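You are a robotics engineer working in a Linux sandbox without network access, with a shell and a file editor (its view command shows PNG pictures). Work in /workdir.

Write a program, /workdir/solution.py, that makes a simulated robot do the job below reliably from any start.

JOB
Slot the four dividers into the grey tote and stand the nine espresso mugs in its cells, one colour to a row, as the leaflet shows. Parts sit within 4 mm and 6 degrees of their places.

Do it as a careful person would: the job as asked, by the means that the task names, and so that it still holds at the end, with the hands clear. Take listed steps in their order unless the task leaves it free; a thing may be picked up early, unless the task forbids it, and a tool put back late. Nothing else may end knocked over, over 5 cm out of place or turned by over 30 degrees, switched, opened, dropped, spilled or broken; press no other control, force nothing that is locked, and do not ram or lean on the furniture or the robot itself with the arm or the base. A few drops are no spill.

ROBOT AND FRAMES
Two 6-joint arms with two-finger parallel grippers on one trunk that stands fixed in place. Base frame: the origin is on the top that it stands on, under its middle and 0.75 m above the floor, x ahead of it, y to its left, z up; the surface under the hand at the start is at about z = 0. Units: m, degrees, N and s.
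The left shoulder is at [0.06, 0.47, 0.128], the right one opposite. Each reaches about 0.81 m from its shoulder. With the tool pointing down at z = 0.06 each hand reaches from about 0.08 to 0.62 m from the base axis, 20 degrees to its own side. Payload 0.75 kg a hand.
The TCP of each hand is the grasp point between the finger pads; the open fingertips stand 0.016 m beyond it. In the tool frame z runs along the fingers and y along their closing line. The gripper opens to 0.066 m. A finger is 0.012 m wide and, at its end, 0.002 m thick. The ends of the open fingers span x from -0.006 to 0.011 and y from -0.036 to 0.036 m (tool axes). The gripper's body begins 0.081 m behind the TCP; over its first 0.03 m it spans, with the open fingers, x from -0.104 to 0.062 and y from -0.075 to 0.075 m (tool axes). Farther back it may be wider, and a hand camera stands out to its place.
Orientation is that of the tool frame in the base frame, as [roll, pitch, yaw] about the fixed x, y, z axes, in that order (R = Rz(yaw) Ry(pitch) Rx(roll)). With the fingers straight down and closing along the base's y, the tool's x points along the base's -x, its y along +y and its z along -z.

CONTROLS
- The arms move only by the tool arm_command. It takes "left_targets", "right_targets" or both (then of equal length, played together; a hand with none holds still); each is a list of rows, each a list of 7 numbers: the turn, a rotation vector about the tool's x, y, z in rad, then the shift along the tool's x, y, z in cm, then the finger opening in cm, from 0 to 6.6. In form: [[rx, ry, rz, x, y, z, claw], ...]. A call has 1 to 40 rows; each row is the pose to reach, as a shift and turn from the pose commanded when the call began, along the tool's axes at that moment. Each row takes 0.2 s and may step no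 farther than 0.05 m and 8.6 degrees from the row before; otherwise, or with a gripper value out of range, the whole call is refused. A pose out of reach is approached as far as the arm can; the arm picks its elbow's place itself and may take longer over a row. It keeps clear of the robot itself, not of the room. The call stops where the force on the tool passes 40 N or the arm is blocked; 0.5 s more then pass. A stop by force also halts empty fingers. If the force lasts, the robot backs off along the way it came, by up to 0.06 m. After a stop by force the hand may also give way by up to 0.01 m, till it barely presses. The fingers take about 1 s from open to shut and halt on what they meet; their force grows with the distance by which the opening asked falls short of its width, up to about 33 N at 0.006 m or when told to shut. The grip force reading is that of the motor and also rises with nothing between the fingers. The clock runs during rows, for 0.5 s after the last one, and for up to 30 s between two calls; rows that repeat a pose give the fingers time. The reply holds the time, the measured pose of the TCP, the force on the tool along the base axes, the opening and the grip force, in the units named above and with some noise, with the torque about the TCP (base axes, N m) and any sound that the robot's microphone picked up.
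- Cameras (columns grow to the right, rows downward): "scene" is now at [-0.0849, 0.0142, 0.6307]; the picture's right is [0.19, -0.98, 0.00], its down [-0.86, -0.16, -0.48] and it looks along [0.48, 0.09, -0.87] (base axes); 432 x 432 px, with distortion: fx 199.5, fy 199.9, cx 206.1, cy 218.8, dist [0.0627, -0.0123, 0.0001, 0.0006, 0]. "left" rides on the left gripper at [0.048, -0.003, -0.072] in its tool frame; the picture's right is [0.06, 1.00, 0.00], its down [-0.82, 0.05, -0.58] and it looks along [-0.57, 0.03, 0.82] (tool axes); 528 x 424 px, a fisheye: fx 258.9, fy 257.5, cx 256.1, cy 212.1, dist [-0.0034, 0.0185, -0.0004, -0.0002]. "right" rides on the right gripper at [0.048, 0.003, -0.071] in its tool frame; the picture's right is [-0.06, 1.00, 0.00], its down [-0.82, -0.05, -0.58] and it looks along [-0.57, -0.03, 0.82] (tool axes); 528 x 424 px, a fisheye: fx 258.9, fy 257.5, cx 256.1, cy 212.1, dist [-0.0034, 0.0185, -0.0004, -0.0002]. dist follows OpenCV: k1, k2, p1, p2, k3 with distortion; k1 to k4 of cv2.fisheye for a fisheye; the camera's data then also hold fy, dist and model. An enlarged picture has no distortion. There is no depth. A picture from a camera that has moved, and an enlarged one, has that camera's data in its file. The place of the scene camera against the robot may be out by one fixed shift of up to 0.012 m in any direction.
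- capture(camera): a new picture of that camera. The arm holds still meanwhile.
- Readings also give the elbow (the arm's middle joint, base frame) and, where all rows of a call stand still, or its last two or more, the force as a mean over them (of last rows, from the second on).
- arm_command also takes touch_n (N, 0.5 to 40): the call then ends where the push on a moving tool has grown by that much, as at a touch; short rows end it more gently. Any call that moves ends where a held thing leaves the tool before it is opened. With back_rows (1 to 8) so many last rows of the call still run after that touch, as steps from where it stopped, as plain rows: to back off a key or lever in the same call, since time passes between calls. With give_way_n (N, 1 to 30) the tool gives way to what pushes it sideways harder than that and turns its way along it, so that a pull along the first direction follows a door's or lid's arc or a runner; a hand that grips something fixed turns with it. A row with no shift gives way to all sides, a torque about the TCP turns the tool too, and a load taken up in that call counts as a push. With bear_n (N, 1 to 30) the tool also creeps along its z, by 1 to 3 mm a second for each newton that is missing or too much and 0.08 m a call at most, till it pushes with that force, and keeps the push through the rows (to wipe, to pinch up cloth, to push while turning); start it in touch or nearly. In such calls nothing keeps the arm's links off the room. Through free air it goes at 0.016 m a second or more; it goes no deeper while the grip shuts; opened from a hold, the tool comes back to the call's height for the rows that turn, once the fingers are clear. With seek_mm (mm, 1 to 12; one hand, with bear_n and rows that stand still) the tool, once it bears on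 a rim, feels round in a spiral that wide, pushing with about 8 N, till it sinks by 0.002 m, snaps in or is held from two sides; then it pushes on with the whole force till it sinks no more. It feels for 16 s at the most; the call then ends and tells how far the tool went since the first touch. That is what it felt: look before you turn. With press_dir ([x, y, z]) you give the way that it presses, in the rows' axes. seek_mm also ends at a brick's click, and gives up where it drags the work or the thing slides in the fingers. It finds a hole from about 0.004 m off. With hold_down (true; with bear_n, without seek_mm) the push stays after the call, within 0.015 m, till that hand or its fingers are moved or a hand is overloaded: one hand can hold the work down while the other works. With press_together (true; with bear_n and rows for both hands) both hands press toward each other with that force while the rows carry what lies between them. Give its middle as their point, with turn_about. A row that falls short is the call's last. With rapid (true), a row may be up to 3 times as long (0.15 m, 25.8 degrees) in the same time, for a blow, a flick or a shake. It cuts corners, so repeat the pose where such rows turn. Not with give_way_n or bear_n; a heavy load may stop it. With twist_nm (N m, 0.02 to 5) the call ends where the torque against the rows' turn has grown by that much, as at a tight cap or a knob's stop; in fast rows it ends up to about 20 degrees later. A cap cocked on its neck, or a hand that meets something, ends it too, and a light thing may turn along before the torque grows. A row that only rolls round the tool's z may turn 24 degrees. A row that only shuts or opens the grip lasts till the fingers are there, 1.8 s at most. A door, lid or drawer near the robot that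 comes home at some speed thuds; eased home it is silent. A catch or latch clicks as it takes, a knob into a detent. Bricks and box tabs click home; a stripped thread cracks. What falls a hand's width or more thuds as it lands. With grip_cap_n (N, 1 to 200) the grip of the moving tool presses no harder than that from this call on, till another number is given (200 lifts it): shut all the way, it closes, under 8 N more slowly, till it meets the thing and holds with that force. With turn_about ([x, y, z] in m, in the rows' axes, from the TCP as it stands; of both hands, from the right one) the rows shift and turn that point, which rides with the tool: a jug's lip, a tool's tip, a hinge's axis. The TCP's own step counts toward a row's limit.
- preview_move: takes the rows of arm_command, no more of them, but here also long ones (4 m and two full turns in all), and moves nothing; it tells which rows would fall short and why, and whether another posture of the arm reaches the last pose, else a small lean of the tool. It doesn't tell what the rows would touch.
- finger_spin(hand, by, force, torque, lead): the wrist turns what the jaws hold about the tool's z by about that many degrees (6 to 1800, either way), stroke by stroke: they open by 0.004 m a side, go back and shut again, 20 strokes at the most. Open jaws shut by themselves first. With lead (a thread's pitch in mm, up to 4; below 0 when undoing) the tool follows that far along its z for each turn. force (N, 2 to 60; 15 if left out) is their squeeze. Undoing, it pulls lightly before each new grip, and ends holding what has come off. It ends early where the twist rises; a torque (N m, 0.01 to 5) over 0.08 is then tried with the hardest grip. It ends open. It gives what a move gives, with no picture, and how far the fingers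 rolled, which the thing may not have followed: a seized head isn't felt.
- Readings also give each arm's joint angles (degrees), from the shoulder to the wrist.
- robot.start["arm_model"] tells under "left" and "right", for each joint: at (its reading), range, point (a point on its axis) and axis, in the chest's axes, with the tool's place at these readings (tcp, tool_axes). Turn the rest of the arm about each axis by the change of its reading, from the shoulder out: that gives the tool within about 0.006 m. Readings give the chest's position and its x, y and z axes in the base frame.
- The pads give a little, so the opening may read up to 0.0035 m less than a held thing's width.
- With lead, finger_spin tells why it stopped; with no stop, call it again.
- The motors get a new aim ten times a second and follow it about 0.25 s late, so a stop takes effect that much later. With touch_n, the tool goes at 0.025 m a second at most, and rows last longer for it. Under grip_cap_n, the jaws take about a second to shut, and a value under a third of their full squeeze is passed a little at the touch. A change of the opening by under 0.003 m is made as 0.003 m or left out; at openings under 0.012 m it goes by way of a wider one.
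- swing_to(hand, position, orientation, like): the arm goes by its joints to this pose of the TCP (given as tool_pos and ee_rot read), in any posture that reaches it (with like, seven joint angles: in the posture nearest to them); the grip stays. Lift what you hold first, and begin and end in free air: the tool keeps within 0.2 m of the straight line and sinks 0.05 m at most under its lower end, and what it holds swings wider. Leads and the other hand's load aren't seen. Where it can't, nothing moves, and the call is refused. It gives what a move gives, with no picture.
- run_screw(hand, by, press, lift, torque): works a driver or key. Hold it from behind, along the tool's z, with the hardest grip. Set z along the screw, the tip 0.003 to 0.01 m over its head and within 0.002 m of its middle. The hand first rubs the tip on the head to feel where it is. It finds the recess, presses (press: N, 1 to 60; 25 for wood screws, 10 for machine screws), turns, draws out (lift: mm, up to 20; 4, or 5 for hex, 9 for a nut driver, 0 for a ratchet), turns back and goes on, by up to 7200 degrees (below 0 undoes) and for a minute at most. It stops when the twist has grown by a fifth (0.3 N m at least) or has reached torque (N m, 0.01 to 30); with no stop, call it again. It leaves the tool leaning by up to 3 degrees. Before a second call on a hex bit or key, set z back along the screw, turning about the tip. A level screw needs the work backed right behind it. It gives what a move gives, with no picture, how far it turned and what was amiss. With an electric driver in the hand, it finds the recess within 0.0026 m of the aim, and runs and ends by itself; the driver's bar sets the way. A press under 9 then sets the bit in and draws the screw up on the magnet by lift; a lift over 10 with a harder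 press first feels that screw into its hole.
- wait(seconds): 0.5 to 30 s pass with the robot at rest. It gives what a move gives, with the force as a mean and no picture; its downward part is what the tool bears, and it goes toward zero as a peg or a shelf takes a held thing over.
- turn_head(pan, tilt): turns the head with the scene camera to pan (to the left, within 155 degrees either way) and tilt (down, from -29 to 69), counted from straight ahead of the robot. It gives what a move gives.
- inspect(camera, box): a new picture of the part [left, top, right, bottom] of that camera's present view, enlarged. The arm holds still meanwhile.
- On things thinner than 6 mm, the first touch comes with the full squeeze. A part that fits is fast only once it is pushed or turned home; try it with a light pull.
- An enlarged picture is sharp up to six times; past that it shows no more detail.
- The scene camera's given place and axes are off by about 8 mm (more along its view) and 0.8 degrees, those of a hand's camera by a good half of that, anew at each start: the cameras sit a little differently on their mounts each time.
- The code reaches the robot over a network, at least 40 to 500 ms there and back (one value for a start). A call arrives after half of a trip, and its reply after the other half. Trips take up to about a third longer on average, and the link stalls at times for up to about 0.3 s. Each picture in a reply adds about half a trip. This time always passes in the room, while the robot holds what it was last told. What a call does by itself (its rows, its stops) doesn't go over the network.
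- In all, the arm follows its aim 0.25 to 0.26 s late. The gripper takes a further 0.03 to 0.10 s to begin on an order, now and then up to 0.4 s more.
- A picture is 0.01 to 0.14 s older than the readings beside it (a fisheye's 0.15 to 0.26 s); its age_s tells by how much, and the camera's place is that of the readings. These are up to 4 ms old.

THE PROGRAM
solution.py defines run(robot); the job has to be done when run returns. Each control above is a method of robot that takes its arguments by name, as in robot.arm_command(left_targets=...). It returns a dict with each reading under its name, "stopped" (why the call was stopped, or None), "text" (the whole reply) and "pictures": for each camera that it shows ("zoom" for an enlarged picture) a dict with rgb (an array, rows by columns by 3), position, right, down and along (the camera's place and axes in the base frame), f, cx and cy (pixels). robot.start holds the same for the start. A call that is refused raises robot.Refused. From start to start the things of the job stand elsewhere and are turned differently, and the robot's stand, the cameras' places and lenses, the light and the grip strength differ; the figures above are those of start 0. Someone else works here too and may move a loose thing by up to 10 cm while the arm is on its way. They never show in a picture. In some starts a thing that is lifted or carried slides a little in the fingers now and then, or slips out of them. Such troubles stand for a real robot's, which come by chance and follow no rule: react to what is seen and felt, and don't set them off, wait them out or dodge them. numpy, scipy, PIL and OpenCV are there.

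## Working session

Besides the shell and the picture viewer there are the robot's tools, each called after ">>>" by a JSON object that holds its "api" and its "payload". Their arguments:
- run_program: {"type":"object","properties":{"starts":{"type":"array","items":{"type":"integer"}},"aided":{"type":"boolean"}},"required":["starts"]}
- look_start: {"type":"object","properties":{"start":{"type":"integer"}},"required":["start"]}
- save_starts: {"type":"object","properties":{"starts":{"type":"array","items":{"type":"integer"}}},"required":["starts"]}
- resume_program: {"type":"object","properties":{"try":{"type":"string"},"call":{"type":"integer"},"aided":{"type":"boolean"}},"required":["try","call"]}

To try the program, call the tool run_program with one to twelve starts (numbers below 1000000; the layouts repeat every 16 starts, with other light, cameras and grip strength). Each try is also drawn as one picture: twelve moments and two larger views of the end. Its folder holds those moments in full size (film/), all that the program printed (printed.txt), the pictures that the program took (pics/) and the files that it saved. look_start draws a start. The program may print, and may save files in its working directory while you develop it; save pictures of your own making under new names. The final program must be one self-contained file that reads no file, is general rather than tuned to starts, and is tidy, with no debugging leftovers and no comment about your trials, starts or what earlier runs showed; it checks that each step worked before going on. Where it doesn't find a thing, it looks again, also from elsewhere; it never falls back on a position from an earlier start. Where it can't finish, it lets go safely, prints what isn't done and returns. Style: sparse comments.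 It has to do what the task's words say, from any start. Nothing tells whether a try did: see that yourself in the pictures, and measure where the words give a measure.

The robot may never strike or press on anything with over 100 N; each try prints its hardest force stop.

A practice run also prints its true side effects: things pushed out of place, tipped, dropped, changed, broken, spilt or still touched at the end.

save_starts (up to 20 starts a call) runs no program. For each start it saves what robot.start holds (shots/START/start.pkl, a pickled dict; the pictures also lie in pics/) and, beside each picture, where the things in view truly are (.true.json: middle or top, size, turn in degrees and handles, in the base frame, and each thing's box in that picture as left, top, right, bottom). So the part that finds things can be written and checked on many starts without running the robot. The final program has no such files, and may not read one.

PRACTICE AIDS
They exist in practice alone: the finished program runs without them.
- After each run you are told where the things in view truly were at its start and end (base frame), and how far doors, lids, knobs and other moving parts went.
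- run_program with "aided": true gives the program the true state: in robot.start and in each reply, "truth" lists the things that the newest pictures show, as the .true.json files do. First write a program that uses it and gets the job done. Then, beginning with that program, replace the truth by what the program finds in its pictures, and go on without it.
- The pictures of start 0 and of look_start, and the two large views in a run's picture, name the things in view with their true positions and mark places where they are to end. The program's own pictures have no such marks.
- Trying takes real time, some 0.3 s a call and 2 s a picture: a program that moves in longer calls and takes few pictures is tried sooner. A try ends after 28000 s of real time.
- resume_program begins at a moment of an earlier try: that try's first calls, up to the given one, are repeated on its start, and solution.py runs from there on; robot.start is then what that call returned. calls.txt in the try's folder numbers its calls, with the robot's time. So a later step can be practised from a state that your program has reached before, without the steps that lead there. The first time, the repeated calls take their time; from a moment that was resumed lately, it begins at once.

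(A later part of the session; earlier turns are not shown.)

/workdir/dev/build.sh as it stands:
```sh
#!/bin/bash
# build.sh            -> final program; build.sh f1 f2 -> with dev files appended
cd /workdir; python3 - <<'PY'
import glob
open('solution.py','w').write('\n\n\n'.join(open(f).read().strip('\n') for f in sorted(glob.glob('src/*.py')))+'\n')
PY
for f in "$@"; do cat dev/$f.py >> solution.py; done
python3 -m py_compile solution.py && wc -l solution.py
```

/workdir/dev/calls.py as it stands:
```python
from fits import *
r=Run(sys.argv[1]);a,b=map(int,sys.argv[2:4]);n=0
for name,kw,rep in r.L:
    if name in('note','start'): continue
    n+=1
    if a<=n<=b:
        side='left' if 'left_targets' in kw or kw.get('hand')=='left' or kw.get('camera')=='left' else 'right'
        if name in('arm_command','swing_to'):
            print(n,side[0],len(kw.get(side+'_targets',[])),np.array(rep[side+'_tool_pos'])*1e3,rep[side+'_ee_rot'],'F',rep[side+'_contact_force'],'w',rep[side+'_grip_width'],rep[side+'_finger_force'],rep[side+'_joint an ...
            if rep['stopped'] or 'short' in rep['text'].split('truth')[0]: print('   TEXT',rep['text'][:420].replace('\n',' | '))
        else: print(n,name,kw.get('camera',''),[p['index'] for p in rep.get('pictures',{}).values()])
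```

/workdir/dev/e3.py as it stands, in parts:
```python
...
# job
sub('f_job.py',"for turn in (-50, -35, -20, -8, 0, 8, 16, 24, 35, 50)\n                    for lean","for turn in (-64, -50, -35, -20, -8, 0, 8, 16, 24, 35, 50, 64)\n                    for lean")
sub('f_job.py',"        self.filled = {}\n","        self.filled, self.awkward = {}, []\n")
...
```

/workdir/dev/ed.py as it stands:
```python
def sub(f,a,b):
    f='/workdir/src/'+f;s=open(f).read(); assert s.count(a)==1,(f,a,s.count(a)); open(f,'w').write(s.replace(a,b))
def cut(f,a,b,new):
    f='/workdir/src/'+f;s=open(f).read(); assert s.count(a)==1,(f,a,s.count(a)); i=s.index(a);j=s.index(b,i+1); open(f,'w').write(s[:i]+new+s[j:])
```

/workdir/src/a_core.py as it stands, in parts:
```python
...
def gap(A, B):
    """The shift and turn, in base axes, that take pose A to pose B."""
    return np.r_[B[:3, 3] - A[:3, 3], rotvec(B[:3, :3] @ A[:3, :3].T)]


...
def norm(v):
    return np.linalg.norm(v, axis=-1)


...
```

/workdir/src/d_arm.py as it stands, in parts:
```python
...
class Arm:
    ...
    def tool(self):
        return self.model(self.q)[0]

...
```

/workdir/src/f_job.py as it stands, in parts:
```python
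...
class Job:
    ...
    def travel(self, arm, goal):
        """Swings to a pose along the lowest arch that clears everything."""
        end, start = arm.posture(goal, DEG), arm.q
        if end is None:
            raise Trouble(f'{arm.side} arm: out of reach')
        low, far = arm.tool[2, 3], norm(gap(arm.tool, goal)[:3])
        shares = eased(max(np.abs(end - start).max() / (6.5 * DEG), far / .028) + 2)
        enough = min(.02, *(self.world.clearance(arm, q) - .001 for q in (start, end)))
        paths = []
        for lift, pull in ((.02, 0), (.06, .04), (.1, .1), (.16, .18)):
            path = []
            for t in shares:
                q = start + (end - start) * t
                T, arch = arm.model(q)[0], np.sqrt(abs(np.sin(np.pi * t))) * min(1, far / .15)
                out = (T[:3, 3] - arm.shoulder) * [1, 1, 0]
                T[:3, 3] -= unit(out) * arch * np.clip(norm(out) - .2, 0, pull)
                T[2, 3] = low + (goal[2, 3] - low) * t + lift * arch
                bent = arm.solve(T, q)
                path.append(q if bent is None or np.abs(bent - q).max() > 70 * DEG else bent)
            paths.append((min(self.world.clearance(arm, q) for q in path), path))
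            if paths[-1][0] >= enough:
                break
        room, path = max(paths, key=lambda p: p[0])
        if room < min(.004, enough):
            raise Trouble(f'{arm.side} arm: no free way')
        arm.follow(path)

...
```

```bash
cd /workdir/dev; python3 calls.py 017_start39 655 663 | cut -c1-120; python3 calls.py 017_start39 799 805 | cut -c1-120;  python3 calls.py 017_start39 846 852 | cut -c1-120; python3 calls.py 016_start20 185 190 | cut -c1-120; python3 calls.py 016_start20 225 230 | cut -c1-120;python3 calls.py 016_start18 104 109 | cut -c1-120; sed -n '/^\[794 t/,/TROUBLE/p;/^\[840 t/,/set_down/p' ../runs/017_start39/out.txt | cut -c1-150
```

```text
655 l 5 [458.5 184.7 112.8] [-178.6, -22.4, 6.3] F [1.1, -1.7, -3.9] w 0.0659 0.0 
656 l 7 [455.7 178.8  94.4] [-178.6, -22.6, 5.8] F [1.3, -0.5, 2.7] w 0.0659 0.1 
657 capture left [295]
658 l 8 [455.5 178.2  62.6] [-178.8, -22.6, 5.6] F [0.7, 0.0, 3.5] w 0.0659 0.1 
659 l 1 [455.3 178.   62.1] [-178.9, -22.7, 5.6] F [2.0, -2.0, 6.2] w 0.0536 33.0 
660 l 2 [455.4 178.   62.1] [-178.9, -22.8, 5.6] F [1.9, -2.4, 5.7] w 0.0536 33.2 
661 l 12 [453.5 178.6 140.9] [-178.8, -22.5, 5.5] F [1.0, -1.5, -4.3] w 0.0536 32.7 
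662 l 15 [426.3  83.3 162.1] [-178.5, -22.3, -10.4] F [-2.4, 3.9, -1.9] w 0.0 23.3 
   TEXT clock: 895.8 | left_tool_pos: [0.4263, 0.0833, 0.1621] | left_ee_rot: [-178.5, -22.3, -10.4] | left_contact_forc
663 l 0 [426.4  83.1 162.3] [-178.6, -22.3, -10.4] F [-0.1, -0.3, -1.1] w 0.0 23.5 
799 l 7 [476.8 246.6  81.6] [-177.9, -44.0, -95.3] F [0.6, 0.1, 2.1] w 0.0654 0.0 
800 capture left [364]
801 l 10 [476.7 248.2  32.1] [-177.9, -44.0, -95.4] F [1.2, -0.9, 2.4] w 0.0654 0.0 
802 l 1 [475.6 248.5  29.8] [-178.4, -44.2, -95.3] F [0.1, -1.1, 2.9] w 0.0549 33.1 
803 l 2 [475.6 248.5  29.8] [-178.4, -44.2, -95.2] F [0.1, 0.4, 2.6] w 0.0549 32.5 
804 l 13 [476.5 248.4  72.7] [-178.4, -44.4, -94.8] F [-2.3, -0.5, -0.3] w 0.0 25.8 
   TEXT clock: 1086.5 | left_tool_pos: [0.4765, 0.2484, 0.0727] | left_ee_rot: [-178.4, -44.4, -94.8] | left_contact_for
805 l 0 [476.1 248.   73.1] [-178.5, -44.5, -94.7] F [-0.8, -0.4, -0.1] w 0.0 25.8 
846 capture left [390]
847 l 10 [474.1 245.8  36. ] [177.9, 43.7, 84.4] F [0.5, 0.0, 2.1] w 0.0659 0.0 
848 l 1 [474.2 245.5  36. ] [178.0, 43.9, 84.6] F [-1.2, 0.7, 5.6] w 0.0547 32.6 
849 l 2 [474.2 245.5  36. ] [178.1, 43.9, 84.7] F [0.0, 1.3, 4.0] w 0.0547 32.8 
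850 l 12 [475.  244.6 115.5] [178.6, 43.8, 85.3] F [0.9, -1.0, -5.3] w 0.0547 33.4 
851 l 16 [323.7  68.2 132.3] [-138.4, -9.1, -175.4] F [6.2, -4.6, -1.6] w 0.0547 33.2 
852 l 16 [181.7  14.  113. ] [-176.7, -44.0, -102.3] F [2.4, -3.8, -2.0] w 0.0547 32.6 
185 capture left [105]
186 l 10 [134.5 100.2  40.9] [179.8, 45.4, 41.3] F [1.8, -0.9, 3.1] w 0.066 0.0 
187 l 1 [134.5 100.5  40.7] [-179.9, 45.4, 41.6] F [-0.5, -0.7, 4.0] w 0.055 32.8 
188 l 2 [134.5 100.5  40.7] [-179.9, 45.4, 41.6] F [0.7, -1.6, 4.1] w 0.055 33.0 
189 l 12 [132.9 100.3  98.1] [-179.8, 45.9, 41.4] F [0.2, -1.4, 0.5] w 0.0 24.9 
   TEXT clock: 255.2 | left_tool_pos: [0.1329, 0.1003, 0.0981] | left_ee_rot: [-179.8, 45.9, 41.4] | left_contact_force:
190 l 0 [132.9 100.4  98.1] [-179.6, 45.9, 41.5] F [0.5, -0.4, -2.0] w 0.0 24.6 
225 capture left [125]
226 l 10 [136.7 102.   40.9] [-179.7, 45.5, 42.2] F [0.6, -1.3, 3.2] w 0.0656 0.0 
227 l 1 [136.8 101.6  40.8] [-179.9, 45.7, 42.3] F [1.4, -2.5, 5.0] w 0.055 32.5 
228 l 2 [136.9 101.6  40.8] [-179.8, 45.7, 42.4] F [0.3, -2.3, 5.1] w 0.055 33.2 
229 l 12 [134.5 101.9 120.6] [180.0, 45.9, 41.8] F [-0.1, -0.2, -5.9] w 0.055 32.5 
230 l 16 [134.3  65.4 123.9] [-137.6, -18.4, 158.7] F [-1.0, 4.4, -0.1] w 0.055 32.5 
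104 capture left [54]
105 l 9 [203.2 348.6  34.9] [179.1, 43.6, 7.4] F [1.2, -0.2, 4.0] w 0.066 0.0 
106 l 1 [202.7 348.8  34.8] [179.0, 43.6, 7.1] F [0.1, 0.4, 3.7] w 0.0547 29.4 
107 l 2 [202.7 348.8  34.8] [179.0, 43.7, 7.1] F [-0.6, 1.5, 3.7] w 0.0547 29.7 
108 l 12 [201.6 348.9 114.6] [179.0, 43.8, 7.1] F [1.1, 0.1, -7.0] w 0.0547 29.5 
109 l 16 [154.4 227.5 134.3] [-141.0, -0.2, 126.1] F [5.4, -4.2, -1.9] w 0.0547 29.7 
[794 t=1065] PLAN red None [488.4 267.6] -2 left turn -132 lean -45 shift -5 stage [190.   0.] fallen 4.1s
[794 t=1065] fetch left red 
    #530 examine v363:r77/60 | v363(0.3 0.1) red(1.5 0.1)
  approach [ 0.8  1.7 -1.6  0.1  0.1  0.1]
    #531 examine v364:r74/60 | v364(0.2 0.1) red(0.2 0.3)
TROUBLE [804] left arm: stopped in row 5 (left hand): the held thing left the tool; the commanded pose is now the measured one
[840 t=1121] PLAN red None [487.5 269.8] -1 left turn 52 lean 45 shift -7 stage [190.   0.] fallen 4.2s
[840 t=1121] fetch left red 
    #594 examine v389:r76/76 | v389(0.0 0.1) red(0.4 1.0)
  approach [-0.3 -0.  -1.3  0.2 -0.1  0.3]
    #595 examine v390:r83/103 | v390(0.9 0.3) red(0.1 0.0)
[850 t=1144] set_down left 
```

```bash
cd /workdir && python3 - <<'E'
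import sys;sys.path.insert(0,'dev')
from ed import *
sub('f_job.py','''        low, far = arm.tool[2, 3], norm(gap(arm.tool, goal)[:3])
''','''        low, (far, turn) = arm.tool[2, 3], norm(gap(arm.tool, goal).reshape(2, 3))
''')
sub('f_job.py','''np.sqrt(abs(np.sin(np.pi * t))) * min(1, far / .15)''','''np.sqrt(abs(np.sin(np.pi * t))) * min(1, max(far / .15, turn))''')
E
cat src/a_core.py | sed -n 1,96p; dev/build.sh logwrap
```

```text
"""Slots four dividers into the tote, then stands nine mugs in its cells."""
from collections import namedtuple

import cv2
import numpy as np
from scipy.spatial.transform import Rotation

X, Y, Z = np.eye(3)
DEG = np.pi / 180

# Tote frame: origin under its middle, x along the long side, y towards the blue row.
TOTE = np.array([.245, .227, .056])
WALL, FLOOR = .004, .006
PITCH = np.array([.080, .074])
ROWS = (('blue', 1), ('yellow', 0), ('red', -1))
MUG_OFFSET, HANDLE_TURN = np.array([-.0038, -.0031]), 39.5 * DEG

# Divider frame: origin at the middle of its top edge, x along it.
LENGTH = {'long': .235, 'short': .217}
BOARD_T, BOARD_H, RACK_TOP = .003, .046, .051

# Mug frame: origin at the middle of its rim, x towards the handle.
MUG_R, MUG_H = .028, .060


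def rot(v):
    return cv2.Rodrigues(np.array(v, float))[0]


def rotvec(R):
    return Rotation.from_matrix(R).as_rotvec()


def pose(p=(0, 0, 0), R=np.eye(3)):
    T = np.eye(4)
    T[:3, :3], T[:3, 3] = R, p
    return T


def flat(x, y, z, yaw=0.):
    return pose((x, y, z), rot(Z * yaw))


def inv(T):
    return pose(-T[:3, :3].T @ T[:3, 3], T[:3, :3].T)


def apply(T, P):
    return np.asarray(P) @ T[:3, :3].T + T[:3, 3]


def nudged(T, twist):
    return pose(T[:3, 3] + twist[:3], rot(twist[3:]) @ T[:3, :3])


def raised(T, dz):
    return pose(T[:3, 3] + Z * dz, T[:3, :3])


def gap(A, B):
    """The shift and turn, in base axes, that take pose A to pose B."""
    return np.r_[B[:3, 3] - A[:3, 3], rotvec(B[:3, :3] @ A[:3, :3].T)]


def yaw_of(T):
    return np.arctan2(T[1, 0], T[0, 0])


def wrap(a, period=2 * np.pi):
    return (a + period / 2) % period - period / 2


def norm(v):
    return np.linalg.norm(v, axis=-1)


def unit(v):
    return v / np.maximum(norm(v), 1e-12)[..., None]


def lattice(low, high, counts=(2, 2, 2)):
    ticks = [np.linspace(*span) for span in zip(low, high, counts)]
    return np.stack(np.meshgrid(*ticks), -1).reshape(-1, 3)


def outside_box(P, low, high):
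    d = np.maximum(np.asarray(low) - P, P - high)
    return norm(np.maximum(d, 0)) + np.minimum(d.max(-1), 0)


def spread(shift, turn, axes=np.eye(3)):
    """Square root of a pose covariance from deviations (m, degrees) along the given axes."""
    s = np.r_[np.broadcast_to(shift, 3), np.broadcast_to(turn, 3) * DEG]
    return (np.kron(np.eye(2), axes) * s)[:, s > 0]


1991 solution.py
```

>>> {"api": "run_program", "payload": {"starts": [48,50,51,53,54,55,56,57,58,59,60,62], "aided": true}}

```text
start 48: the program ran to its end; ended at 1061 s after 807 calls; force stops 0; side effects: none; picture: runs/018_start48/film.png
truly, at the start (base frame, m): grey tote middle [0.346, -0.048, 0.028], turned -85.0 degrees; long divider middle [0.37, -0.241, 0.028], turned 0.0 degrees; short divider middle [0.37, -0.205, 0.028], turned 0.0 degrees; long divider middle [0.37, -0.313, 0.028], turned 0.0 degrees; short divider middle [0.37, -0.277, 0.028], turned 0.0 degrees; blue espresso mug middle [0.372, 0.253, 0.03], turned -52.0 degrees; blue espresso mug middle [0.076, 0.335, 0.03], turned -158.0 degrees; blue espresso mug middle [0.613, 0.379, 0.03], turned 33.0 degrees; yellow espresso mug middle [0.239, 0.289, 0.03], turned -169.0 degrees; yellow espresso mug middle [0.465, 0.3, 0.03], turned -53.0 degrees; yellow espresso mug middle [0.374, 0.165, 0.03], turned -37.0 degrees; red espresso mug middle [0.465, 0.164, 0.03], turned -42.0 degrees; red espresso mug middle [0.368, 0.361, 0.03], turned -33.0 degrees; red espresso mug middle [0.158, 0.111, 0.03], turned -6.0 degrees; red ink valve middle [0.477, -0.445, 0.046], turned to 0.0 degrees (shut 0.0, open 90.0); pink hose plug middle [0.406, -0.503, 0.006], turned 179.0 degrees
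truly, at the end (base frame, m): grey tote middle [0.349, -0.043, 0.028], turned -85.0 degrees; long divider middle [0.386, -0.04, 0.029], turned -85.0 degrees; short divider middle [0.346, -0.003, 0.029], turned 5.0 degrees; long divider middle [0.313, -0.046, 0.029], turned -85.0 degrees; short divider middle [0.353, -0.083, 0.029], turned 5.0 degrees; blue espresso mug middle [0.433, -0.119, 0.036], turned -46.0 degrees; blue espresso mug middle [0.42, 0.04, 0.036], turned -46.0 degrees; blue espresso mug middle [0.426, -0.039, 0.036], turned -46.0 degrees; yellow espresso mug middle [0.347, 0.035, 0.036], turned -46.0 degrees; yellow espresso mug middle [0.359, -0.125, 0.036], turned -46.0 degrees; yellow espresso mug middle [0.352, -0.046, 0.036], turned -46.0 degrees; red espresso mug middle [0.28, -0.05, 0.036], turned -46.0 degrees; red espresso mug middle [0.272, 0.029, 0.036], turned -46.0 degrees; red espresso mug middle [0.285, -0.131, 0.036], turned -46.0 degrees; address label middle [0.278, 0.675, 0.075], turned -90.0 degrees; label feeder middle [0.321, 0.675, 0.038], turned -90.0 degrees
truly, parts that move: red ink valve turns from 0 (shut) to 90 (open) degrees: 0 at the start, 0 to 0 on the way, 0 at the end
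done | calls 807 pics 356 t 1061 real 1210

start 50: the program ran to its end; ended at 847 s after 682 calls; force stops 0; side effects: none; picture: runs/018_start50/film.png
truly, at the start (base frame, m): grey tote middle [0.384, -0.084, 0.028], turned -94.0 degrees; long divider middle [0.37, -0.291, 0.028], turned 0.0 degrees; short divider middle [0.37, -0.255, 0.028], turned 0.0 degrees; long divider middle [0.37, -0.363, 0.028], turned 0.0 degrees; short divider middle [0.37, -0.327, 0.028], turned 0.0 degrees; blue espresso mug middle [0.162, -0.033, 0.03], turned 163.0 degrees; blue espresso mug middle [0.138, 0.074, 0.03], turned -130.0 degrees; blue espresso mug middle [0.576, 0.337, 0.03], turned -69.0 degrees; yellow espresso mug middle [0.402, 0.399, 0.03], turned -106.0 degrees; yellow espresso mug middle [0.535, 0.203, 0.03], turned -11.0 degrees; yellow espresso mug middle [0.357, 0.123, 0.03], turned -64.0 degrees; red espresso mug middle [0.458, 0.106, 0.03], turned -178.0 degrees; red espresso mug middle [0.389, 0.238, 0.03], turned -121.0 degrees; red espresso mug middle [0.255, 0.26, 0.03], turned 83.0 degrees; tote leaflet middle [0.634, -0.07, 0.133], turned -90.0 degrees
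truly, at the end (base frame, m): grey tote middle [0.386, -0.082, 0.028], turned -94.0 degrees; long divider middle [0.423, -0.084, 0.029], turned -94.0 degrees; short divider middle [0.389, -0.042, 0.029], turned -4.0 degrees; long divider middle [0.35, -0.079, 0.029], turned -94.0 degrees; short divider middle [0.384, -0.121, 0.029], turned -4.0 degrees; blue espresso mug middle [0.457, -0.169, 0.036], turned -55.0 degrees; blue espresso mug middle [0.462, -0.089, 0.036], turned -55.0 degrees; blue espresso mug middle [0.468, -0.01, 0.036], turned -54.0 degrees; yellow espresso mug middle [0.395, -0.005, 0.036], turned -55.0 degrees; yellow espresso mug middle [0.389, -0.084, 0.036], turned -55.0 degrees; yellow espresso mug middle [0.384, -0.164, 0.036], turned -55.0 degrees; red espresso mug middle [0.321, 0.0, 0.036], turned -55.0 degrees; red espresso mug middle [0.31, -0.159, 0.036], turned -54.0 degrees; red espresso mug middle [0.315, -0.079, 0.036], turned -55.0 degrees; address label middle [0.278, 0.625, 0.075], turned -90.0 degrees; label feeder middle [0.321, 0.625, 0.038], turned -90.0 degrees
truly, parts that move: red ink valve turns from 0 (shut) to 90 (open) degrees: 0 at the start, 0 to 0 on the way, 0 at the end
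done | calls 682 pics 299 t 847 real 980

start 51: the program ran to its end; ended at 1347 s after 794 calls; force stops 0; side effects: none; picture: runs/018_start51/film.png
truly, at the start (base frame, m): grey tote middle [0.373, -0.033, 0.028], turned -95.0 degrees; long divider middle [0.37, -0.241, 0.028], turned 0.0 degrees; short divider middle [0.37, -0.205, 0.028], turned 0.0 degrees; long divider middle [0.37, -0.313, 0.028], turned 0.0 degrees; short divider middle [0.37, -0.277, 0.028], turned 0.0 degrees; blue espresso mug middle [0.402, 0.302, 0.03], turned -36.0 degrees; blue espresso mug middle [0.246, 0.16, 0.03], turned -42.0 degrees; blue espresso mug middle [0.376, 0.483, 0.03], turned 179.0 degrees; yellow espresso mug middle [0.468, 0.411, 0.03], turned -172.0 degrees; yellow espresso mug middle [0.582, 0.272, 0.03], turned 81.0 degrees; yellow espresso mug middle [0.373, 0.159, 0.03], turned -31.0 degrees; red espresso mug middle [0.466, 0.187, 0.03], turned -39.0 degrees; red espresso mug middle [0.287, 0.396, 0.03], turned 24.0 degrees; red espresso mug middle [0.249, 0.29, 0.03], turned -64.0 degrees; tote leaflet middle [0.634, -0.02, 0.133], turned -90.0 degrees; red ink valve middle [0.477, -0.445, 0.046], turned to 0.0 degrees (shut 0.0, open 90.0)
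truly, at the end (base frame, m): grey tote middle [0.374, -0.033, 0.028], turned -95.0 degrees; long divider middle [0.411, -0.036, 0.029], turned -95.0 degrees; short divider middle [0.378, 0.007, 0.029], turned -5.0 degrees; long divider middle [0.337, -0.029, 0.029], turned -95.0 degrees; short divider middle [0.371, -0.072, 0.029], turned -5.0 degrees; blue espresso mug middle [0.456, 0.04, 0.036], turned -55.0 degrees; blue espresso mug middle [0.444, -0.122, 0.036], turned -56.0 degrees; blue espresso mug middle [0.45, -0.04, 0.036], turned -56.0 degrees; yellow espresso mug middle [0.376, -0.034, 0.036], turned -55.0 degrees; yellow espresso mug middle [0.383, 0.045, 0.036], turned -55.0 degrees; yellow espresso mug middle [0.37, -0.114, 0.036], turned -56.0 degrees; red espresso mug middle [0.296, -0.107, 0.036], turned -55.0 degrees; red espresso mug middle [0.303, -0.027, 0.036], turned -55.0 degrees; red espresso mug middle [0.309, 0.052, 0.036], turned -55.0 degrees; address label middle [0.278, 0.675, 0.075], turned -90.0 degrees; label feeder middle [0.321, 0.675, 0.038], turned -90.0 degrees
truly, parts that move: red ink valve turns from 0 (shut) to 90 (open) degrees: 0 at the start, 0 to 0 on the way, 0 at the end
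[269] fetch: the blue part is not where it was
done | calls 794 pics 363 t 1347 real 1318

start 53: the program ran to its end; ended at 1261 s after 966 calls; force stops 0; side effects: none; picture: runs/018_start53/film.png
truly, at the start (base frame, m): grey tote middle [0.379, -0.038, 0.028], turned 11.0 degrees; long divider middle [0.37, -0.241, 0.028], turned 0.0 degrees; short divider middle [0.37, -0.205, 0.028], turned 0.0 degrees; long divider middle [0.37, -0.313, 0.028], turned 0.0 degrees; short divider middle [0.37, -0.277, 0.028], turned 0.0 degrees; blue espresso mug middle [0.13, 0.269, 0.03], turned 138.0 degrees; blue espresso mug middle [0.1, 0.084, 0.03], turned 137.0 degrees; blue espresso mug middle [0.551, 0.436, 0.03], turned -43.0 degrees; yellow espresso mug middle [0.253, 0.453, 0.03], turned 106.0 degrees; yellow espresso mug middle [0.549, 0.286, 0.03], turned 13.0 degrees; yellow espresso mug middle [0.322, 0.174, 0.03], turned -44.0 degrees; red espresso mug middle [0.436, 0.209, 0.03], turned -29.0 degrees; red espresso mug middle [0.432, 0.337, 0.03], turned 16.0 degrees; red espresso mug middle [0.28, 0.337, 0.03], turned 95.0 degrees; tote leaflet middle [0.634, -0.02, 0.133], turned -90.0 degrees
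truly, at the end (base frame, m): grey tote middle [0.381, -0.035, 0.028], turned 10.0 degrees; long divider middle [0.375, 0.002, 0.029], turned 10.0 degrees; short divider middle [0.341, -0.042, 0.029], turned 100.0 degrees; long divider middle [0.388, -0.071, 0.029], turned 10.0 degrees; short divider middle [0.421, -0.027, 0.029], turned 100.0 degrees; blue espresso mug middle [0.449, 0.053, 0.036], turned 50.0 degrees; blue espresso mug middle [0.292, 0.027, 0.036], turned 50.0 degrees; blue espresso mug middle [0.371, 0.04, 0.036], turned 50.0 degrees; yellow espresso mug middle [0.463, -0.017, 0.036], turned 49.0 degrees; yellow espresso mug middle [0.305, -0.046, 0.036], turned 49.0 degrees; yellow espresso mug middle [0.384, -0.03, 0.036], turned 50.0 degrees; red espresso mug middle [0.317, -0.119, 0.036], turned 50.0 degrees; red espresso mug middle [0.476, -0.091, 0.036], turned 50.0 degrees; red espresso mug middle [0.397, -0.104, 0.036], turned 50.0 degrees; address label middle [0.278, 0.675, 0.075], turned -90.0 degrees; label feeder middle [0.321, 0.675, 0.038], turned -90.0 degrees
truly, parts that move: red ink valve turns from 0 (shut) to 90 (open) degrees: 0 at the start, 0 to 0 on the way, 0 at the end
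[245] follow: right arm: stopped in row 6 (right hand): the held thing left the tool
done | calls 966 pics 415 t 1261 real 1335

start 54: the program ran to its end; ended at 881 s after 733 calls; force stops 0; side effects: none; picture: runs/018_start54/film.png
truly, at the start (base frame, m): grey tote middle [0.326, 0.028, 0.028], turned -88.0 degrees; long divider middle [0.32, -0.191, 0.028], turned 0.0 degrees; short divider middle [0.32, -0.155, 0.028], turned 0.0 degrees; long divider middle [0.32, -0.263, 0.028], turned 0.0 degrees; short divider middle [0.32, -0.227, 0.028], turned 0.0 degrees; blue espresso mug middle [0.322, 0.303, 0.03], turned -52.0 degrees; blue espresso mug middle [0.1, 0.277, 0.03], turned 112.0 degrees; blue espresso mug middle [0.514, 0.316, 0.03], turned 78.0 degrees; yellow espresso mug middle [0.187, 0.388, 0.03], turned -150.0 degrees; yellow espresso mug middle [0.215, 0.499, 0.03], turned 40.0 degrees; yellow espresso mug middle [0.324, 0.215, 0.03], turned -37.0 degrees; red espresso mug middle [0.415, 0.214, 0.03], turned -42.0 degrees; red espresso mug middle [0.423, 0.339, 0.03], turned 3.0 degrees; red espresso mug middle [0.075, 0.101, 0.03], turned 144.0 degrees; red ink valve middle [0.427, -0.395, 0.046], turned to 0.0 degrees (shut 0.0, open 90.0); pink hose plug middle [0.356, -0.453, 0.006], turned 179.0 degrees
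truly, at the end (base frame, m): grey tote middle [0.325, 0.026, 0.028], turned -88.0 degrees; long divider middle [0.362, 0.027, 0.029], turned -88.0 degrees; short divider middle [0.324, 0.065, 0.029], turned 2.0 degrees; long divider middle [0.288, 0.024, 0.029], turned -88.0 degrees; short divider middle [0.326, -0.015, 0.029], turned 2.0 degrees; blue espresso mug middle [0.403, -0.053, 0.036], turned -48.0 degrees; blue espresso mug middle [0.4, 0.026, 0.036], turned -49.0 degrees; blue espresso mug middle [0.398, 0.107, 0.036], turned -48.0 degrees; yellow espresso mug middle [0.326, 0.024, 0.036], turned -48.0 degrees; yellow espresso mug middle [0.324, 0.104, 0.036], turned -48.0 degrees; yellow espresso mug middle [0.329, -0.057, 0.036], turned -49.0 degrees; red espresso mug middle [0.256, -0.059, 0.036], turned -48.0 degrees; red espresso mug middle [0.249, 0.101, 0.036], turned -49.0 degrees; red espresso mug middle [0.252, 0.021, 0.036], turned -49.0 degrees; address label middle [0.228, 0.725, 0.075], turned -90.0 degrees; blue hose plug middle [0.276, -0.453, 0.006], turned 179.0 degrees
truly, parts that move: red ink valve turns from 0 (shut) to 90 (open) degrees: 0 at the start, 0 to 0 on the way, 0 at the end
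done | calls 733 pics 335 t 881 real 1062

start 55: the program ran to its end; ended at 936 s after 705 calls; force stops 0; side effects: none; picture: runs/018_start55/film.png
truly, at the start (base frame, m): grey tote middle [0.383, -0.038, 0.028], turned -99.0 degrees; long divider middle [0.37, -0.241, 0.028], turned 0.0 degrees; short divider middle [0.37, -0.205, 0.028], turned 0.0 degrees; long divider middle [0.37, -0.313, 0.028], turned 0.0 degrees; short divider middle [0.37, -0.277, 0.028], turned 0.0 degrees; blue espresso mug middle [0.363, 0.174, 0.03], turned -58.0 degrees; blue espresso mug middle [0.195, 0.352, 0.03], turned 177.0 degrees; blue espresso mug middle [0.631, 0.321, 0.03], turned 113.0 degrees; yellow espresso mug middle [0.273, 0.439, 0.03], turned 84.0 degrees; yellow espresso mug middle [0.417, 0.294, 0.03], turned 88.0 degrees; yellow espresso mug middle [0.13, 0.075, 0.03], turned 85.0 degrees; red espresso mug middle [0.468, 0.178, 0.03], turned -8.0 degrees; red espresso mug middle [0.403, 0.469, 0.03], turned 44.0 degrees; red espresso mug middle [0.245, 0.24, 0.03], turned 179.0 degrees; tote leaflet middle [0.628, -0.012, 0.133], turned -90.0 degrees
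truly, at the end (base frame, m): grey tote middle [0.385, -0.036, 0.028], turned -99.0 degrees; long divider middle [0.422, -0.041, 0.029], turned -99.0 degrees; short divider middle [0.392, 0.004, 0.029], turned -9.0 degrees; long divider middle [0.349, -0.03, 0.029], turned -99.0 degrees; short divider middle [0.38, -0.075, 0.029], turned -9.0 degrees; blue espresso mug middle [0.448, -0.13, 0.036], turned -60.0 degrees; blue espresso mug middle [0.461, -0.049, 0.036], turned -59.0 degrees; blue espresso mug middle [0.473, 0.028, 0.036], turned -59.0 degrees; yellow espresso mug middle [0.399, 0.04, 0.036], turned -59.0 degrees; yellow espresso mug middle [0.388, -0.038, 0.036], turned -59.0 degrees; yellow espresso mug middle [0.375, -0.119, 0.036], turned -59.0 degrees; red espresso mug middle [0.303, -0.107, 0.036], turned -59.0 degrees; red espresso mug middle [0.327, 0.052, 0.036], turned -59.0 degrees; red espresso mug middle [0.315, -0.029, 0.036], turned -59.0 degrees; address label middle [0.278, 0.675, 0.075], turned -90.0 degrees; label feeder middle [0.321, 0.675, 0.038], turned -90.0 degrees
truly, parts that move: red ink valve turns from 0 (shut) to 90 (open) degrees: 0 at the start, 0 to 0 on the way, 0 at the end
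done | calls 705 pics 306 t 936 real 1040

start 56: the program ran to its end; ended at 1334 s after 854 calls; force stops 0; side effects: none; picture: runs/018_start56/film.png
truly, at the start (base frame, m): grey tote middle [0.391, -0.041, 0.028], turned -95.0 degrees; long divider middle [0.37, -0.241, 0.028], turned 0.0 degrees; short divider middle [0.37, -0.205, 0.028], turned 0.0 degrees; long divider middle [0.37, -0.313, 0.028], turned 0.0 degrees; short divider middle [0.37, -0.277, 0.028], turned 0.0 degrees; blue espresso mug middle [0.372, 0.253, 0.03], turned -52.0 degrees; blue espresso mug middle [0.149, -0.045, 0.03], turned -140.0 degrees; blue espresso mug middle [0.612, 0.289, 0.03], turned -51.0 degrees; yellow espresso mug middle [0.208, 0.357, 0.03], turned 25.0 degrees; yellow espresso mug middle [0.5, 0.279, 0.03], turned -46.0 degrees; yellow espresso mug middle [0.107, 0.078, 0.03], turned 72.0 degrees; red espresso mug middle [0.433, 0.152, 0.03], turned -36.0 degrees; red espresso mug middle [0.367, 0.433, 0.03], turned 35.0 degrees; red espresso mug middle [0.206, 0.215, 0.03], turned -22.0 degrees; tote leaflet middle [0.628, -0.005, 0.133], turned -90.0 degrees; red ink valve middle [0.477, -0.445, 0.046], turned to 0.0 degrees (shut 0.0, open 90.0)
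truly, at the end (base frame, m): grey tote middle [0.392, -0.039, 0.028], turned -95.0 degrees; long divider middle [0.429, -0.042, 0.029], turned -95.0 degrees; short divider middle [0.395, 0.002, 0.029], turned -5.0 degrees; long divider middle [0.355, -0.035, 0.029], turned -95.0 degrees; short divider middle [0.389, -0.078, 0.029], turned -5.0 degrees; blue espresso mug middle [0.476, 0.033, 0.036], turned -55.0 degrees; blue espresso mug middle [0.462, -0.126, 0.036], turned -56.0 degrees; blue espresso mug middle [0.468, -0.046, 0.036], turned -56.0 degrees; yellow espresso mug middle [0.401, 0.039, 0.036], turned -56.0 degrees; yellow espresso mug middle [0.394, -0.039, 0.036], turned -55.0 degrees; yellow espresso mug middle [0.387, -0.12, 0.036], turned -55.0 degrees; red espresso mug middle [0.321, -0.034, 0.036], turned -55.0 degrees; red espresso mug middle [0.327, 0.046, 0.036], turned -56.0 degrees; red espresso mug middle [0.314, -0.114, 0.036], turned -55.0 degrees; address label middle [0.278, 0.675, 0.075], turned -90.0 degrees; label feeder middle [0.321, 0.675, 0.038], turned -90.0 degrees
truly, parts that move: red ink valve turns from 0 (shut) to 90 (open) degrees: 0 at the start, 0 to 0 on the way, 0 at the end
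[603] tote_at_rest: lost sight of the tote
done | calls 854 pics 389 t 1334 real 1378

start 57: the program ran to its end; ended at 1202 s after 931 calls; force stops 0; side effects: none; picture: runs/018_start57/film.png
truly, at the start (base frame, m): grey tote middle [0.339, -0.075, 0.028], turned -93.0 degrees; long divider middle [0.32, -0.291, 0.028], turned 0.0 degrees; short divider middle [0.32, -0.255, 0.028], turned 0.0 degrees; long divider middle [0.32, -0.363, 0.028], turned 0.0 degrees; short divider middle [0.32, -0.327, 0.028], turned 0.0 degrees; blue espresso mug middle [0.276, 0.264, 0.03], turned 24.0 degrees; blue espresso mug middle [0.11, -0.059, 0.03], turned -106.0 degrees; blue espresso mug middle [0.548, 0.309, 0.03], turned -42.0 degrees; yellow espresso mug middle [0.076, 0.312, 0.03], turned -104.0 degrees; yellow espresso mug middle [0.418, 0.248, 0.03], turned -87.0 degrees; yellow espresso mug middle [0.279, 0.141, 0.03], turned -34.0 degrees; red espresso mug middle [0.41, 0.141, 0.03], turned -11.0 degrees; red espresso mug middle [0.371, 0.41, 0.03], turned -133.0 degrees; red espresso mug middle [0.104, 0.124, 0.03], turned -168.0 degrees; tote leaflet middle [0.577, -0.125, 0.133], turned -91.0 degrees; red ink valve middle [0.427, -0.495, 0.046], turned to 0.0 degrees (shut 0.0, open 90.0)
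truly, at the end (base frame, m): grey tote middle [0.339, -0.075, 0.028], turned -93.0 degrees; long divider middle [0.376, -0.077, 0.029], turned -93.0 degrees; short divider middle [0.341, -0.035, 0.029], turned -3.0 degrees; long divider middle [0.302, -0.073, 0.029], turned -93.0 degrees; short divider middle [0.338, -0.115, 0.029], turned -3.0 degrees; blue espresso mug middle [0.414, -0.081, 0.036], turned -53.0 degrees; blue espresso mug middle [0.411, -0.161, 0.036], turned -54.0 degrees; blue espresso mug middle [0.418, -0.001, 0.036], turned -53.0 degrees; yellow espresso mug middle [0.344, 0.002, 0.036], turned -54.0 degrees; yellow espresso mug middle [0.34, -0.077, 0.036], turned -53.0 degrees; yellow espresso mug middle [0.337, -0.158, 0.036], turned -54.0 degrees; red espresso mug middle [0.264, -0.154, 0.036], turned -53.0 degrees; red espresso mug middle [0.27, 0.005, 0.036], turned -53.0 degrees; red espresso mug middle [0.266, -0.073, 0.036], turned -53.0 degrees; address label middle [0.228, 0.625, 0.075], turned -90.0 degrees; label feeder middle [0.271, 0.625, 0.038], turned -90.0 degrees
truly, parts that move: red ink valve turns from 0 (shut) to 90 (open) degrees: 0 at the start, 0 to 0 on the way, 0 at the end
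done | calls 931 pics 410 t 1202 real 1326

start 58: the program ran to its end; ended at 1513 s after 968 calls; force stops 0; side effects: none; picture: runs/018_start58/film.png
truly, at the start (base frame, m): grey tote middle [0.342, -0.096, 0.028], turned -82.0 degrees; long divider middle [0.32, -0.291, 0.028], turned 0.0 degrees; short divider middle [0.32, -0.255, 0.028], turned 0.0 degrees; long divider middle [0.32, -0.363, 0.028], turned 0.0 degrees; short divider middle [0.32, -0.327, 0.028], turned 0.0 degrees; blue espresso mug middle [0.35, 0.23, 0.03], turned -42.0 degrees; blue espresso mug middle [0.253, 0.11, 0.03], turned -38.0 degrees; blue espresso mug middle [0.486, 0.346, 0.03], turned 149.0 degrees; yellow espresso mug middle [0.211, 0.332, 0.03], turned 24.0 degrees; yellow espresso mug middle [0.547, 0.231, 0.03], turned 151.0 degrees; yellow espresso mug middle [0.106, -0.012, 0.03], turned -69.0 degrees; red espresso mug middle [0.409, 0.114, 0.03], turned -52.0 degrees; red espresso mug middle [0.327, 0.397, 0.03], turned -38.0 degrees; red espresso mug middle [0.13, 0.149, 0.03], turned -44.0 degrees; tote leaflet middle [0.584, -0.07, 0.133], turned -90.0 degrees; red ink valve middle [0.427, -0.495, 0.046], turned to 0.0 degrees (shut 0.0, open 90.0)
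truly, at the end (base frame, m): grey tote middle [0.34, -0.097, 0.028], turned -82.0 degrees; long divider middle [0.376, -0.092, 0.029], turned -82.0 degrees; short divider middle [0.334, -0.058, 0.029], turned 8.0 degrees; long divider middle [0.303, -0.103, 0.029], turned -82.0 degrees; short divider middle [0.345, -0.137, 0.029], turned 8.0 degrees; blue espresso mug middle [0.427, -0.171, 0.036], turned -43.0 degrees; blue espresso mug middle [0.415, -0.088, 0.036], turned -43.0 degrees; blue espresso mug middle [0.403, -0.01, 0.036], turned -43.0 degrees; yellow espresso mug middle [0.341, -0.099, 0.036], turned -43.0 degrees; yellow espresso mug middle [0.331, -0.021, 0.036], turned -43.0 degrees; yellow espresso mug middle [0.352, -0.18, 0.036], turned -43.0 degrees; red espresso mug middle [0.269, -0.109, 0.036], turned -43.0 degrees; red espresso mug middle [0.258, -0.03, 0.036], turned -45.0 degrees; red espresso mug middle [0.278, -0.189, 0.036], turned -43.0 degrees; address label middle [0.228, 0.625, 0.075], turned -90.0 degrees; label feeder middle [0.271, 0.625, 0.038], turned -90.0 degrees
truly, parts that move: red ink valve turns from 0 (shut) to 90 (open) degrees: 0 at the start, 0 to 0 on the way, 0 at the end
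[354] next_carry: no blue part can be brought to its place
[379] next_carry: no blue part can be brought to its place
[400] next_carry: no blue part can be brought to its place
[421] next_carry: no blue part can be brought to its place
[442] next_carry: no blue part can be brought to its place
[463] next_carry: no blue part can be brought to its place
[484] next_carry: no blue part can be brought to its place
[505] next_carry: no blue part can be brought to its place
[526] next_carry: no blue part can be brought to its place
done | calls 968 pics 524 t 1513 real 1484

start 59: the program ran to its end; ended at 1233 s after 775 calls; force stops 0; side effects: none; picture: runs/018_start59/film.png
truly, at the start (base frame, m): grey tote middle [0.345, -0.043, 0.028], turned -92.0 degrees; long divider middle [0.37, -0.241, 0.028], turned 0.0 degrees; short divider middle [0.37, -0.205, 0.028], turned 0.0 degrees; long divider middle [0.37, -0.313, 0.028], turned 0.0 degrees; short divider middle [0.37, -0.277, 0.028], turned 0.0 degrees; blue espresso mug middle [0.111, 0.318, 0.03], turned -79.0 degrees; blue espresso mug middle [0.328, 0.14, 0.03], turned 163.0 degrees; blue espresso mug middle [0.53, 0.412, 0.03], turned 144.0 degrees; yellow espresso mug middle [0.259, 0.39, 0.03], turned 86.0 degrees; yellow espresso mug middle [0.499, 0.299, 0.03], turned 128.0 degrees; yellow espresso mug middle [0.069, 0.133, 0.03], turned 142.0 degrees; red espresso mug middle [0.455, 0.178, 0.03], turned -50.0 degrees; red espresso mug middle [0.387, 0.37, 0.03], turned -66.0 degrees; red espresso mug middle [0.202, 0.153, 0.03], turned -12.0 degrees; tote leaflet middle [0.632, -0.003, 0.133], turned -91.0 degrees
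truly, at the end (base frame, m): grey tote middle [0.345, -0.042, 0.028], turned -92.0 degrees; long divider middle [0.382, -0.044, 0.029], turned -92.0 degrees; short divider middle [0.346, -0.002, 0.029], turned -2.0 degrees; long divider middle [0.308, -0.04, 0.029], turned -92.0 degrees; short divider middle [0.343, -0.082, 0.029], turned -2.0 degrees; blue espresso mug middle [0.423, 0.034, 0.036], turned -53.0 degrees; blue espresso mug middle [0.419, -0.127, 0.036], turned -53.0 degrees; blue espresso mug middle [0.421, -0.047, 0.036], turned -53.0 degrees; yellow espresso mug middle [0.347, -0.043, 0.036], turned -53.0 degrees; yellow espresso mug middle [0.351, 0.036, 0.036], turned -53.0 degrees; yellow espresso mug middle [0.344, -0.124, 0.036], turned -53.0 degrees; red espresso mug middle [0.276, 0.039, 0.036], turned -53.0 degrees; red espresso mug middle [0.273, -0.04, 0.036], turned -53.0 degrees; red espresso mug middle [0.27, -0.119, 0.036], turned -52.0 degrees; address label middle [0.278, 0.675, 0.075], turned -90.0 degrees; label feeder middle [0.321, 0.675, 0.038], turned -90.0 degrees
truly, parts that move: red ink valve turns from 0 (shut) to 90 (open) degrees: 0 at the start, 0 to 0 on the way, 0 at the end
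done | calls 775 pics 341 t 1233 real 1259

start 60: the program ran to its end; ended at 1196 s after 874 calls; force stops 0; side effects: none; picture: runs/018_start60/film.png
truly, at the start (base frame, m): grey tote middle [0.359, -0.032, 0.028], turned -10.0 degrees; long divider middle [0.37, -0.241, 0.028], turned 0.0 degrees; short divider middle [0.37, -0.205, 0.028], turned 0.0 degrees; long divider middle [0.37, -0.313, 0.028], turned 0.0 degrees; short divider middle [0.37, -0.277, 0.028], turned 0.0 degrees; blue espresso mug middle [0.171, 0.166, 0.03], turned -134.0 degrees; blue espresso mug middle [0.278, 0.195, 0.03], turned -49.0 degrees; blue espresso mug middle [0.54, 0.433, 0.03], turned -35.0 degrees; yellow espresso mug middle [0.408, 0.472, 0.03], turned 109.0 degrees; yellow espresso mug middle [0.595, 0.285, 0.03], turned -115.0 degrees; yellow espresso mug middle [0.374, 0.165, 0.03], turned -37.0 degrees; red espresso mug middle [0.465, 0.165, 0.03], turned -42.0 degrees; red espresso mug middle [0.444, 0.312, 0.03], turned -14.0 degrees; red espresso mug middle [0.28, 0.358, 0.03], turned -7.0 degrees; tote leaflet middle [0.625, -0.029, 0.133], turned -90.0 degrees; red ink valve middle [0.477, -0.445, 0.046], turned to 0.0 degrees (shut 0.0, open 90.0)
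truly, at the end (base frame, m): grey tote middle [0.358, -0.033, 0.028], turned -10.0 degrees; long divider middle [0.364, 0.003, 0.029], turned -10.0 degrees; short divider middle [0.318, -0.026, 0.029], turned 80.0 degrees; long divider middle [0.352, -0.069, 0.029], turned -10.0 degrees; short divider middle [0.397, -0.04, 0.029], turned 80.0 degrees; blue espresso mug middle [0.294, 0.056, 0.036], turned 30.0 degrees; blue espresso mug middle [0.373, 0.043, 0.036], turned 30.0 degrees; blue espresso mug middle [0.452, 0.028, 0.036], turned 29.0 degrees; yellow espresso mug middle [0.439, -0.045, 0.036], turned 29.0 degrees; yellow espresso mug middle [0.281, -0.017, 0.036], turned 29.0 degrees; yellow espresso mug middle [0.36, -0.031, 0.036], turned 30.0 degrees; red espresso mug middle [0.269, -0.09, 0.036], turned 29.0 degrees; red espresso mug middle [0.348, -0.103, 0.036], turned 30.0 degrees; red espresso mug middle [0.428, -0.118, 0.036], turned 30.0 degrees; address label middle [0.278, 0.675, 0.075], turned -90.0 degrees; label feeder middle [0.321, 0.675, 0.038], turned -90.0 degrees
truly, parts that move: red ink valve turns from 0 (shut) to 90 (open) degrees: 0 at the start, 0 to 0 on the way, 0 at the end
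[240] fetch: the blue part is not where it was
done | calls 874 pics 371 t 1196 real 1255

start 62: the program ran to its end; ended at 964 s after 666 calls; force stops 0; side effects: none; picture: runs/018_start62/film.png
truly, at the start (base frame, m): grey tote middle [0.382, -0.027, 0.028], turned -92.0 degrees; long divider middle [0.37, -0.241, 0.028], turned 0.0 degrees; short divider middle [0.37, -0.205, 0.028], turned 0.0 degrees; long divider middle [0.37, -0.313, 0.028], turned 0.0 degrees; short divider middle [0.37, -0.277, 0.028], turned 0.0 degrees; blue espresso mug middle [0.109, 0.316, 0.03], turned -52.0 degrees; blue espresso mug middle [0.179, 0.059, 0.03], turned -174.0 degrees; blue espresso mug middle [0.458, 0.287, 0.03], turned -75.0 degrees; yellow espresso mug middle [0.287, 0.413, 0.03], turned 18.0 degrees; yellow espresso mug middle [0.637, 0.269, 0.03], turned 69.0 degrees; yellow espresso mug middle [0.372, 0.168, 0.03], turned -37.0 degrees; red espresso mug middle [0.466, 0.18, 0.03], turned -41.0 degrees; red espresso mug middle [0.346, 0.306, 0.03], turned -10.0 degrees; red espresso mug middle [0.26, 0.201, 0.03], turned 8.0 degrees; tote leaflet middle [0.634, -0.02, 0.133], turned -90.0 degrees; red ink valve middle [0.477, -0.445, 0.046], turned to 0.0 degrees (shut 0.0, open 90.0)
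truly, at the end (base frame, m): grey tote middle [0.384, -0.025, 0.028], turned -92.0 degrees; long divider middle [0.422, -0.026, 0.029], turned -92.0 degrees; short divider middle [0.386, 0.015, 0.029], turned -2.0 degrees; long divider middle [0.348, -0.024, 0.029], turned -92.0 degrees; short divider middle [0.384, -0.065, 0.029], turned -2.0 degrees; blue espresso mug middle [0.463, 0.05, 0.036], turned -52.0 degrees; blue espresso mug middle [0.458, -0.11, 0.036], turned -52.0 degrees; blue espresso mug middle [0.461, -0.03, 0.036], turned -52.0 degrees; yellow espresso mug middle [0.386, -0.028, 0.036], turned -52.0 degrees; yellow espresso mug middle [0.389, 0.052, 0.036], turned -52.0 degrees; yellow espresso mug middle [0.385, -0.108, 0.036], turned -52.0 degrees; red espresso mug middle [0.311, -0.107, 0.036], turned -52.0 degrees; red espresso mug middle [0.316, 0.054, 0.036], turned -53.0 degrees; red espresso mug middle [0.313, -0.026, 0.036], turned -52.0 degrees; address label middle [0.278, 0.675, 0.075], turned -90.0 degrees; label feeder middle [0.321, 0.675, 0.038], turned -90.0 degrees
truly, parts that move: red ink valve turns from 0 (shut) to 90 (open) degrees: 0 at the start, 0 to 0 on the way, 0 at the end
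done | calls 666 pics 301 t 964 real 1050
```

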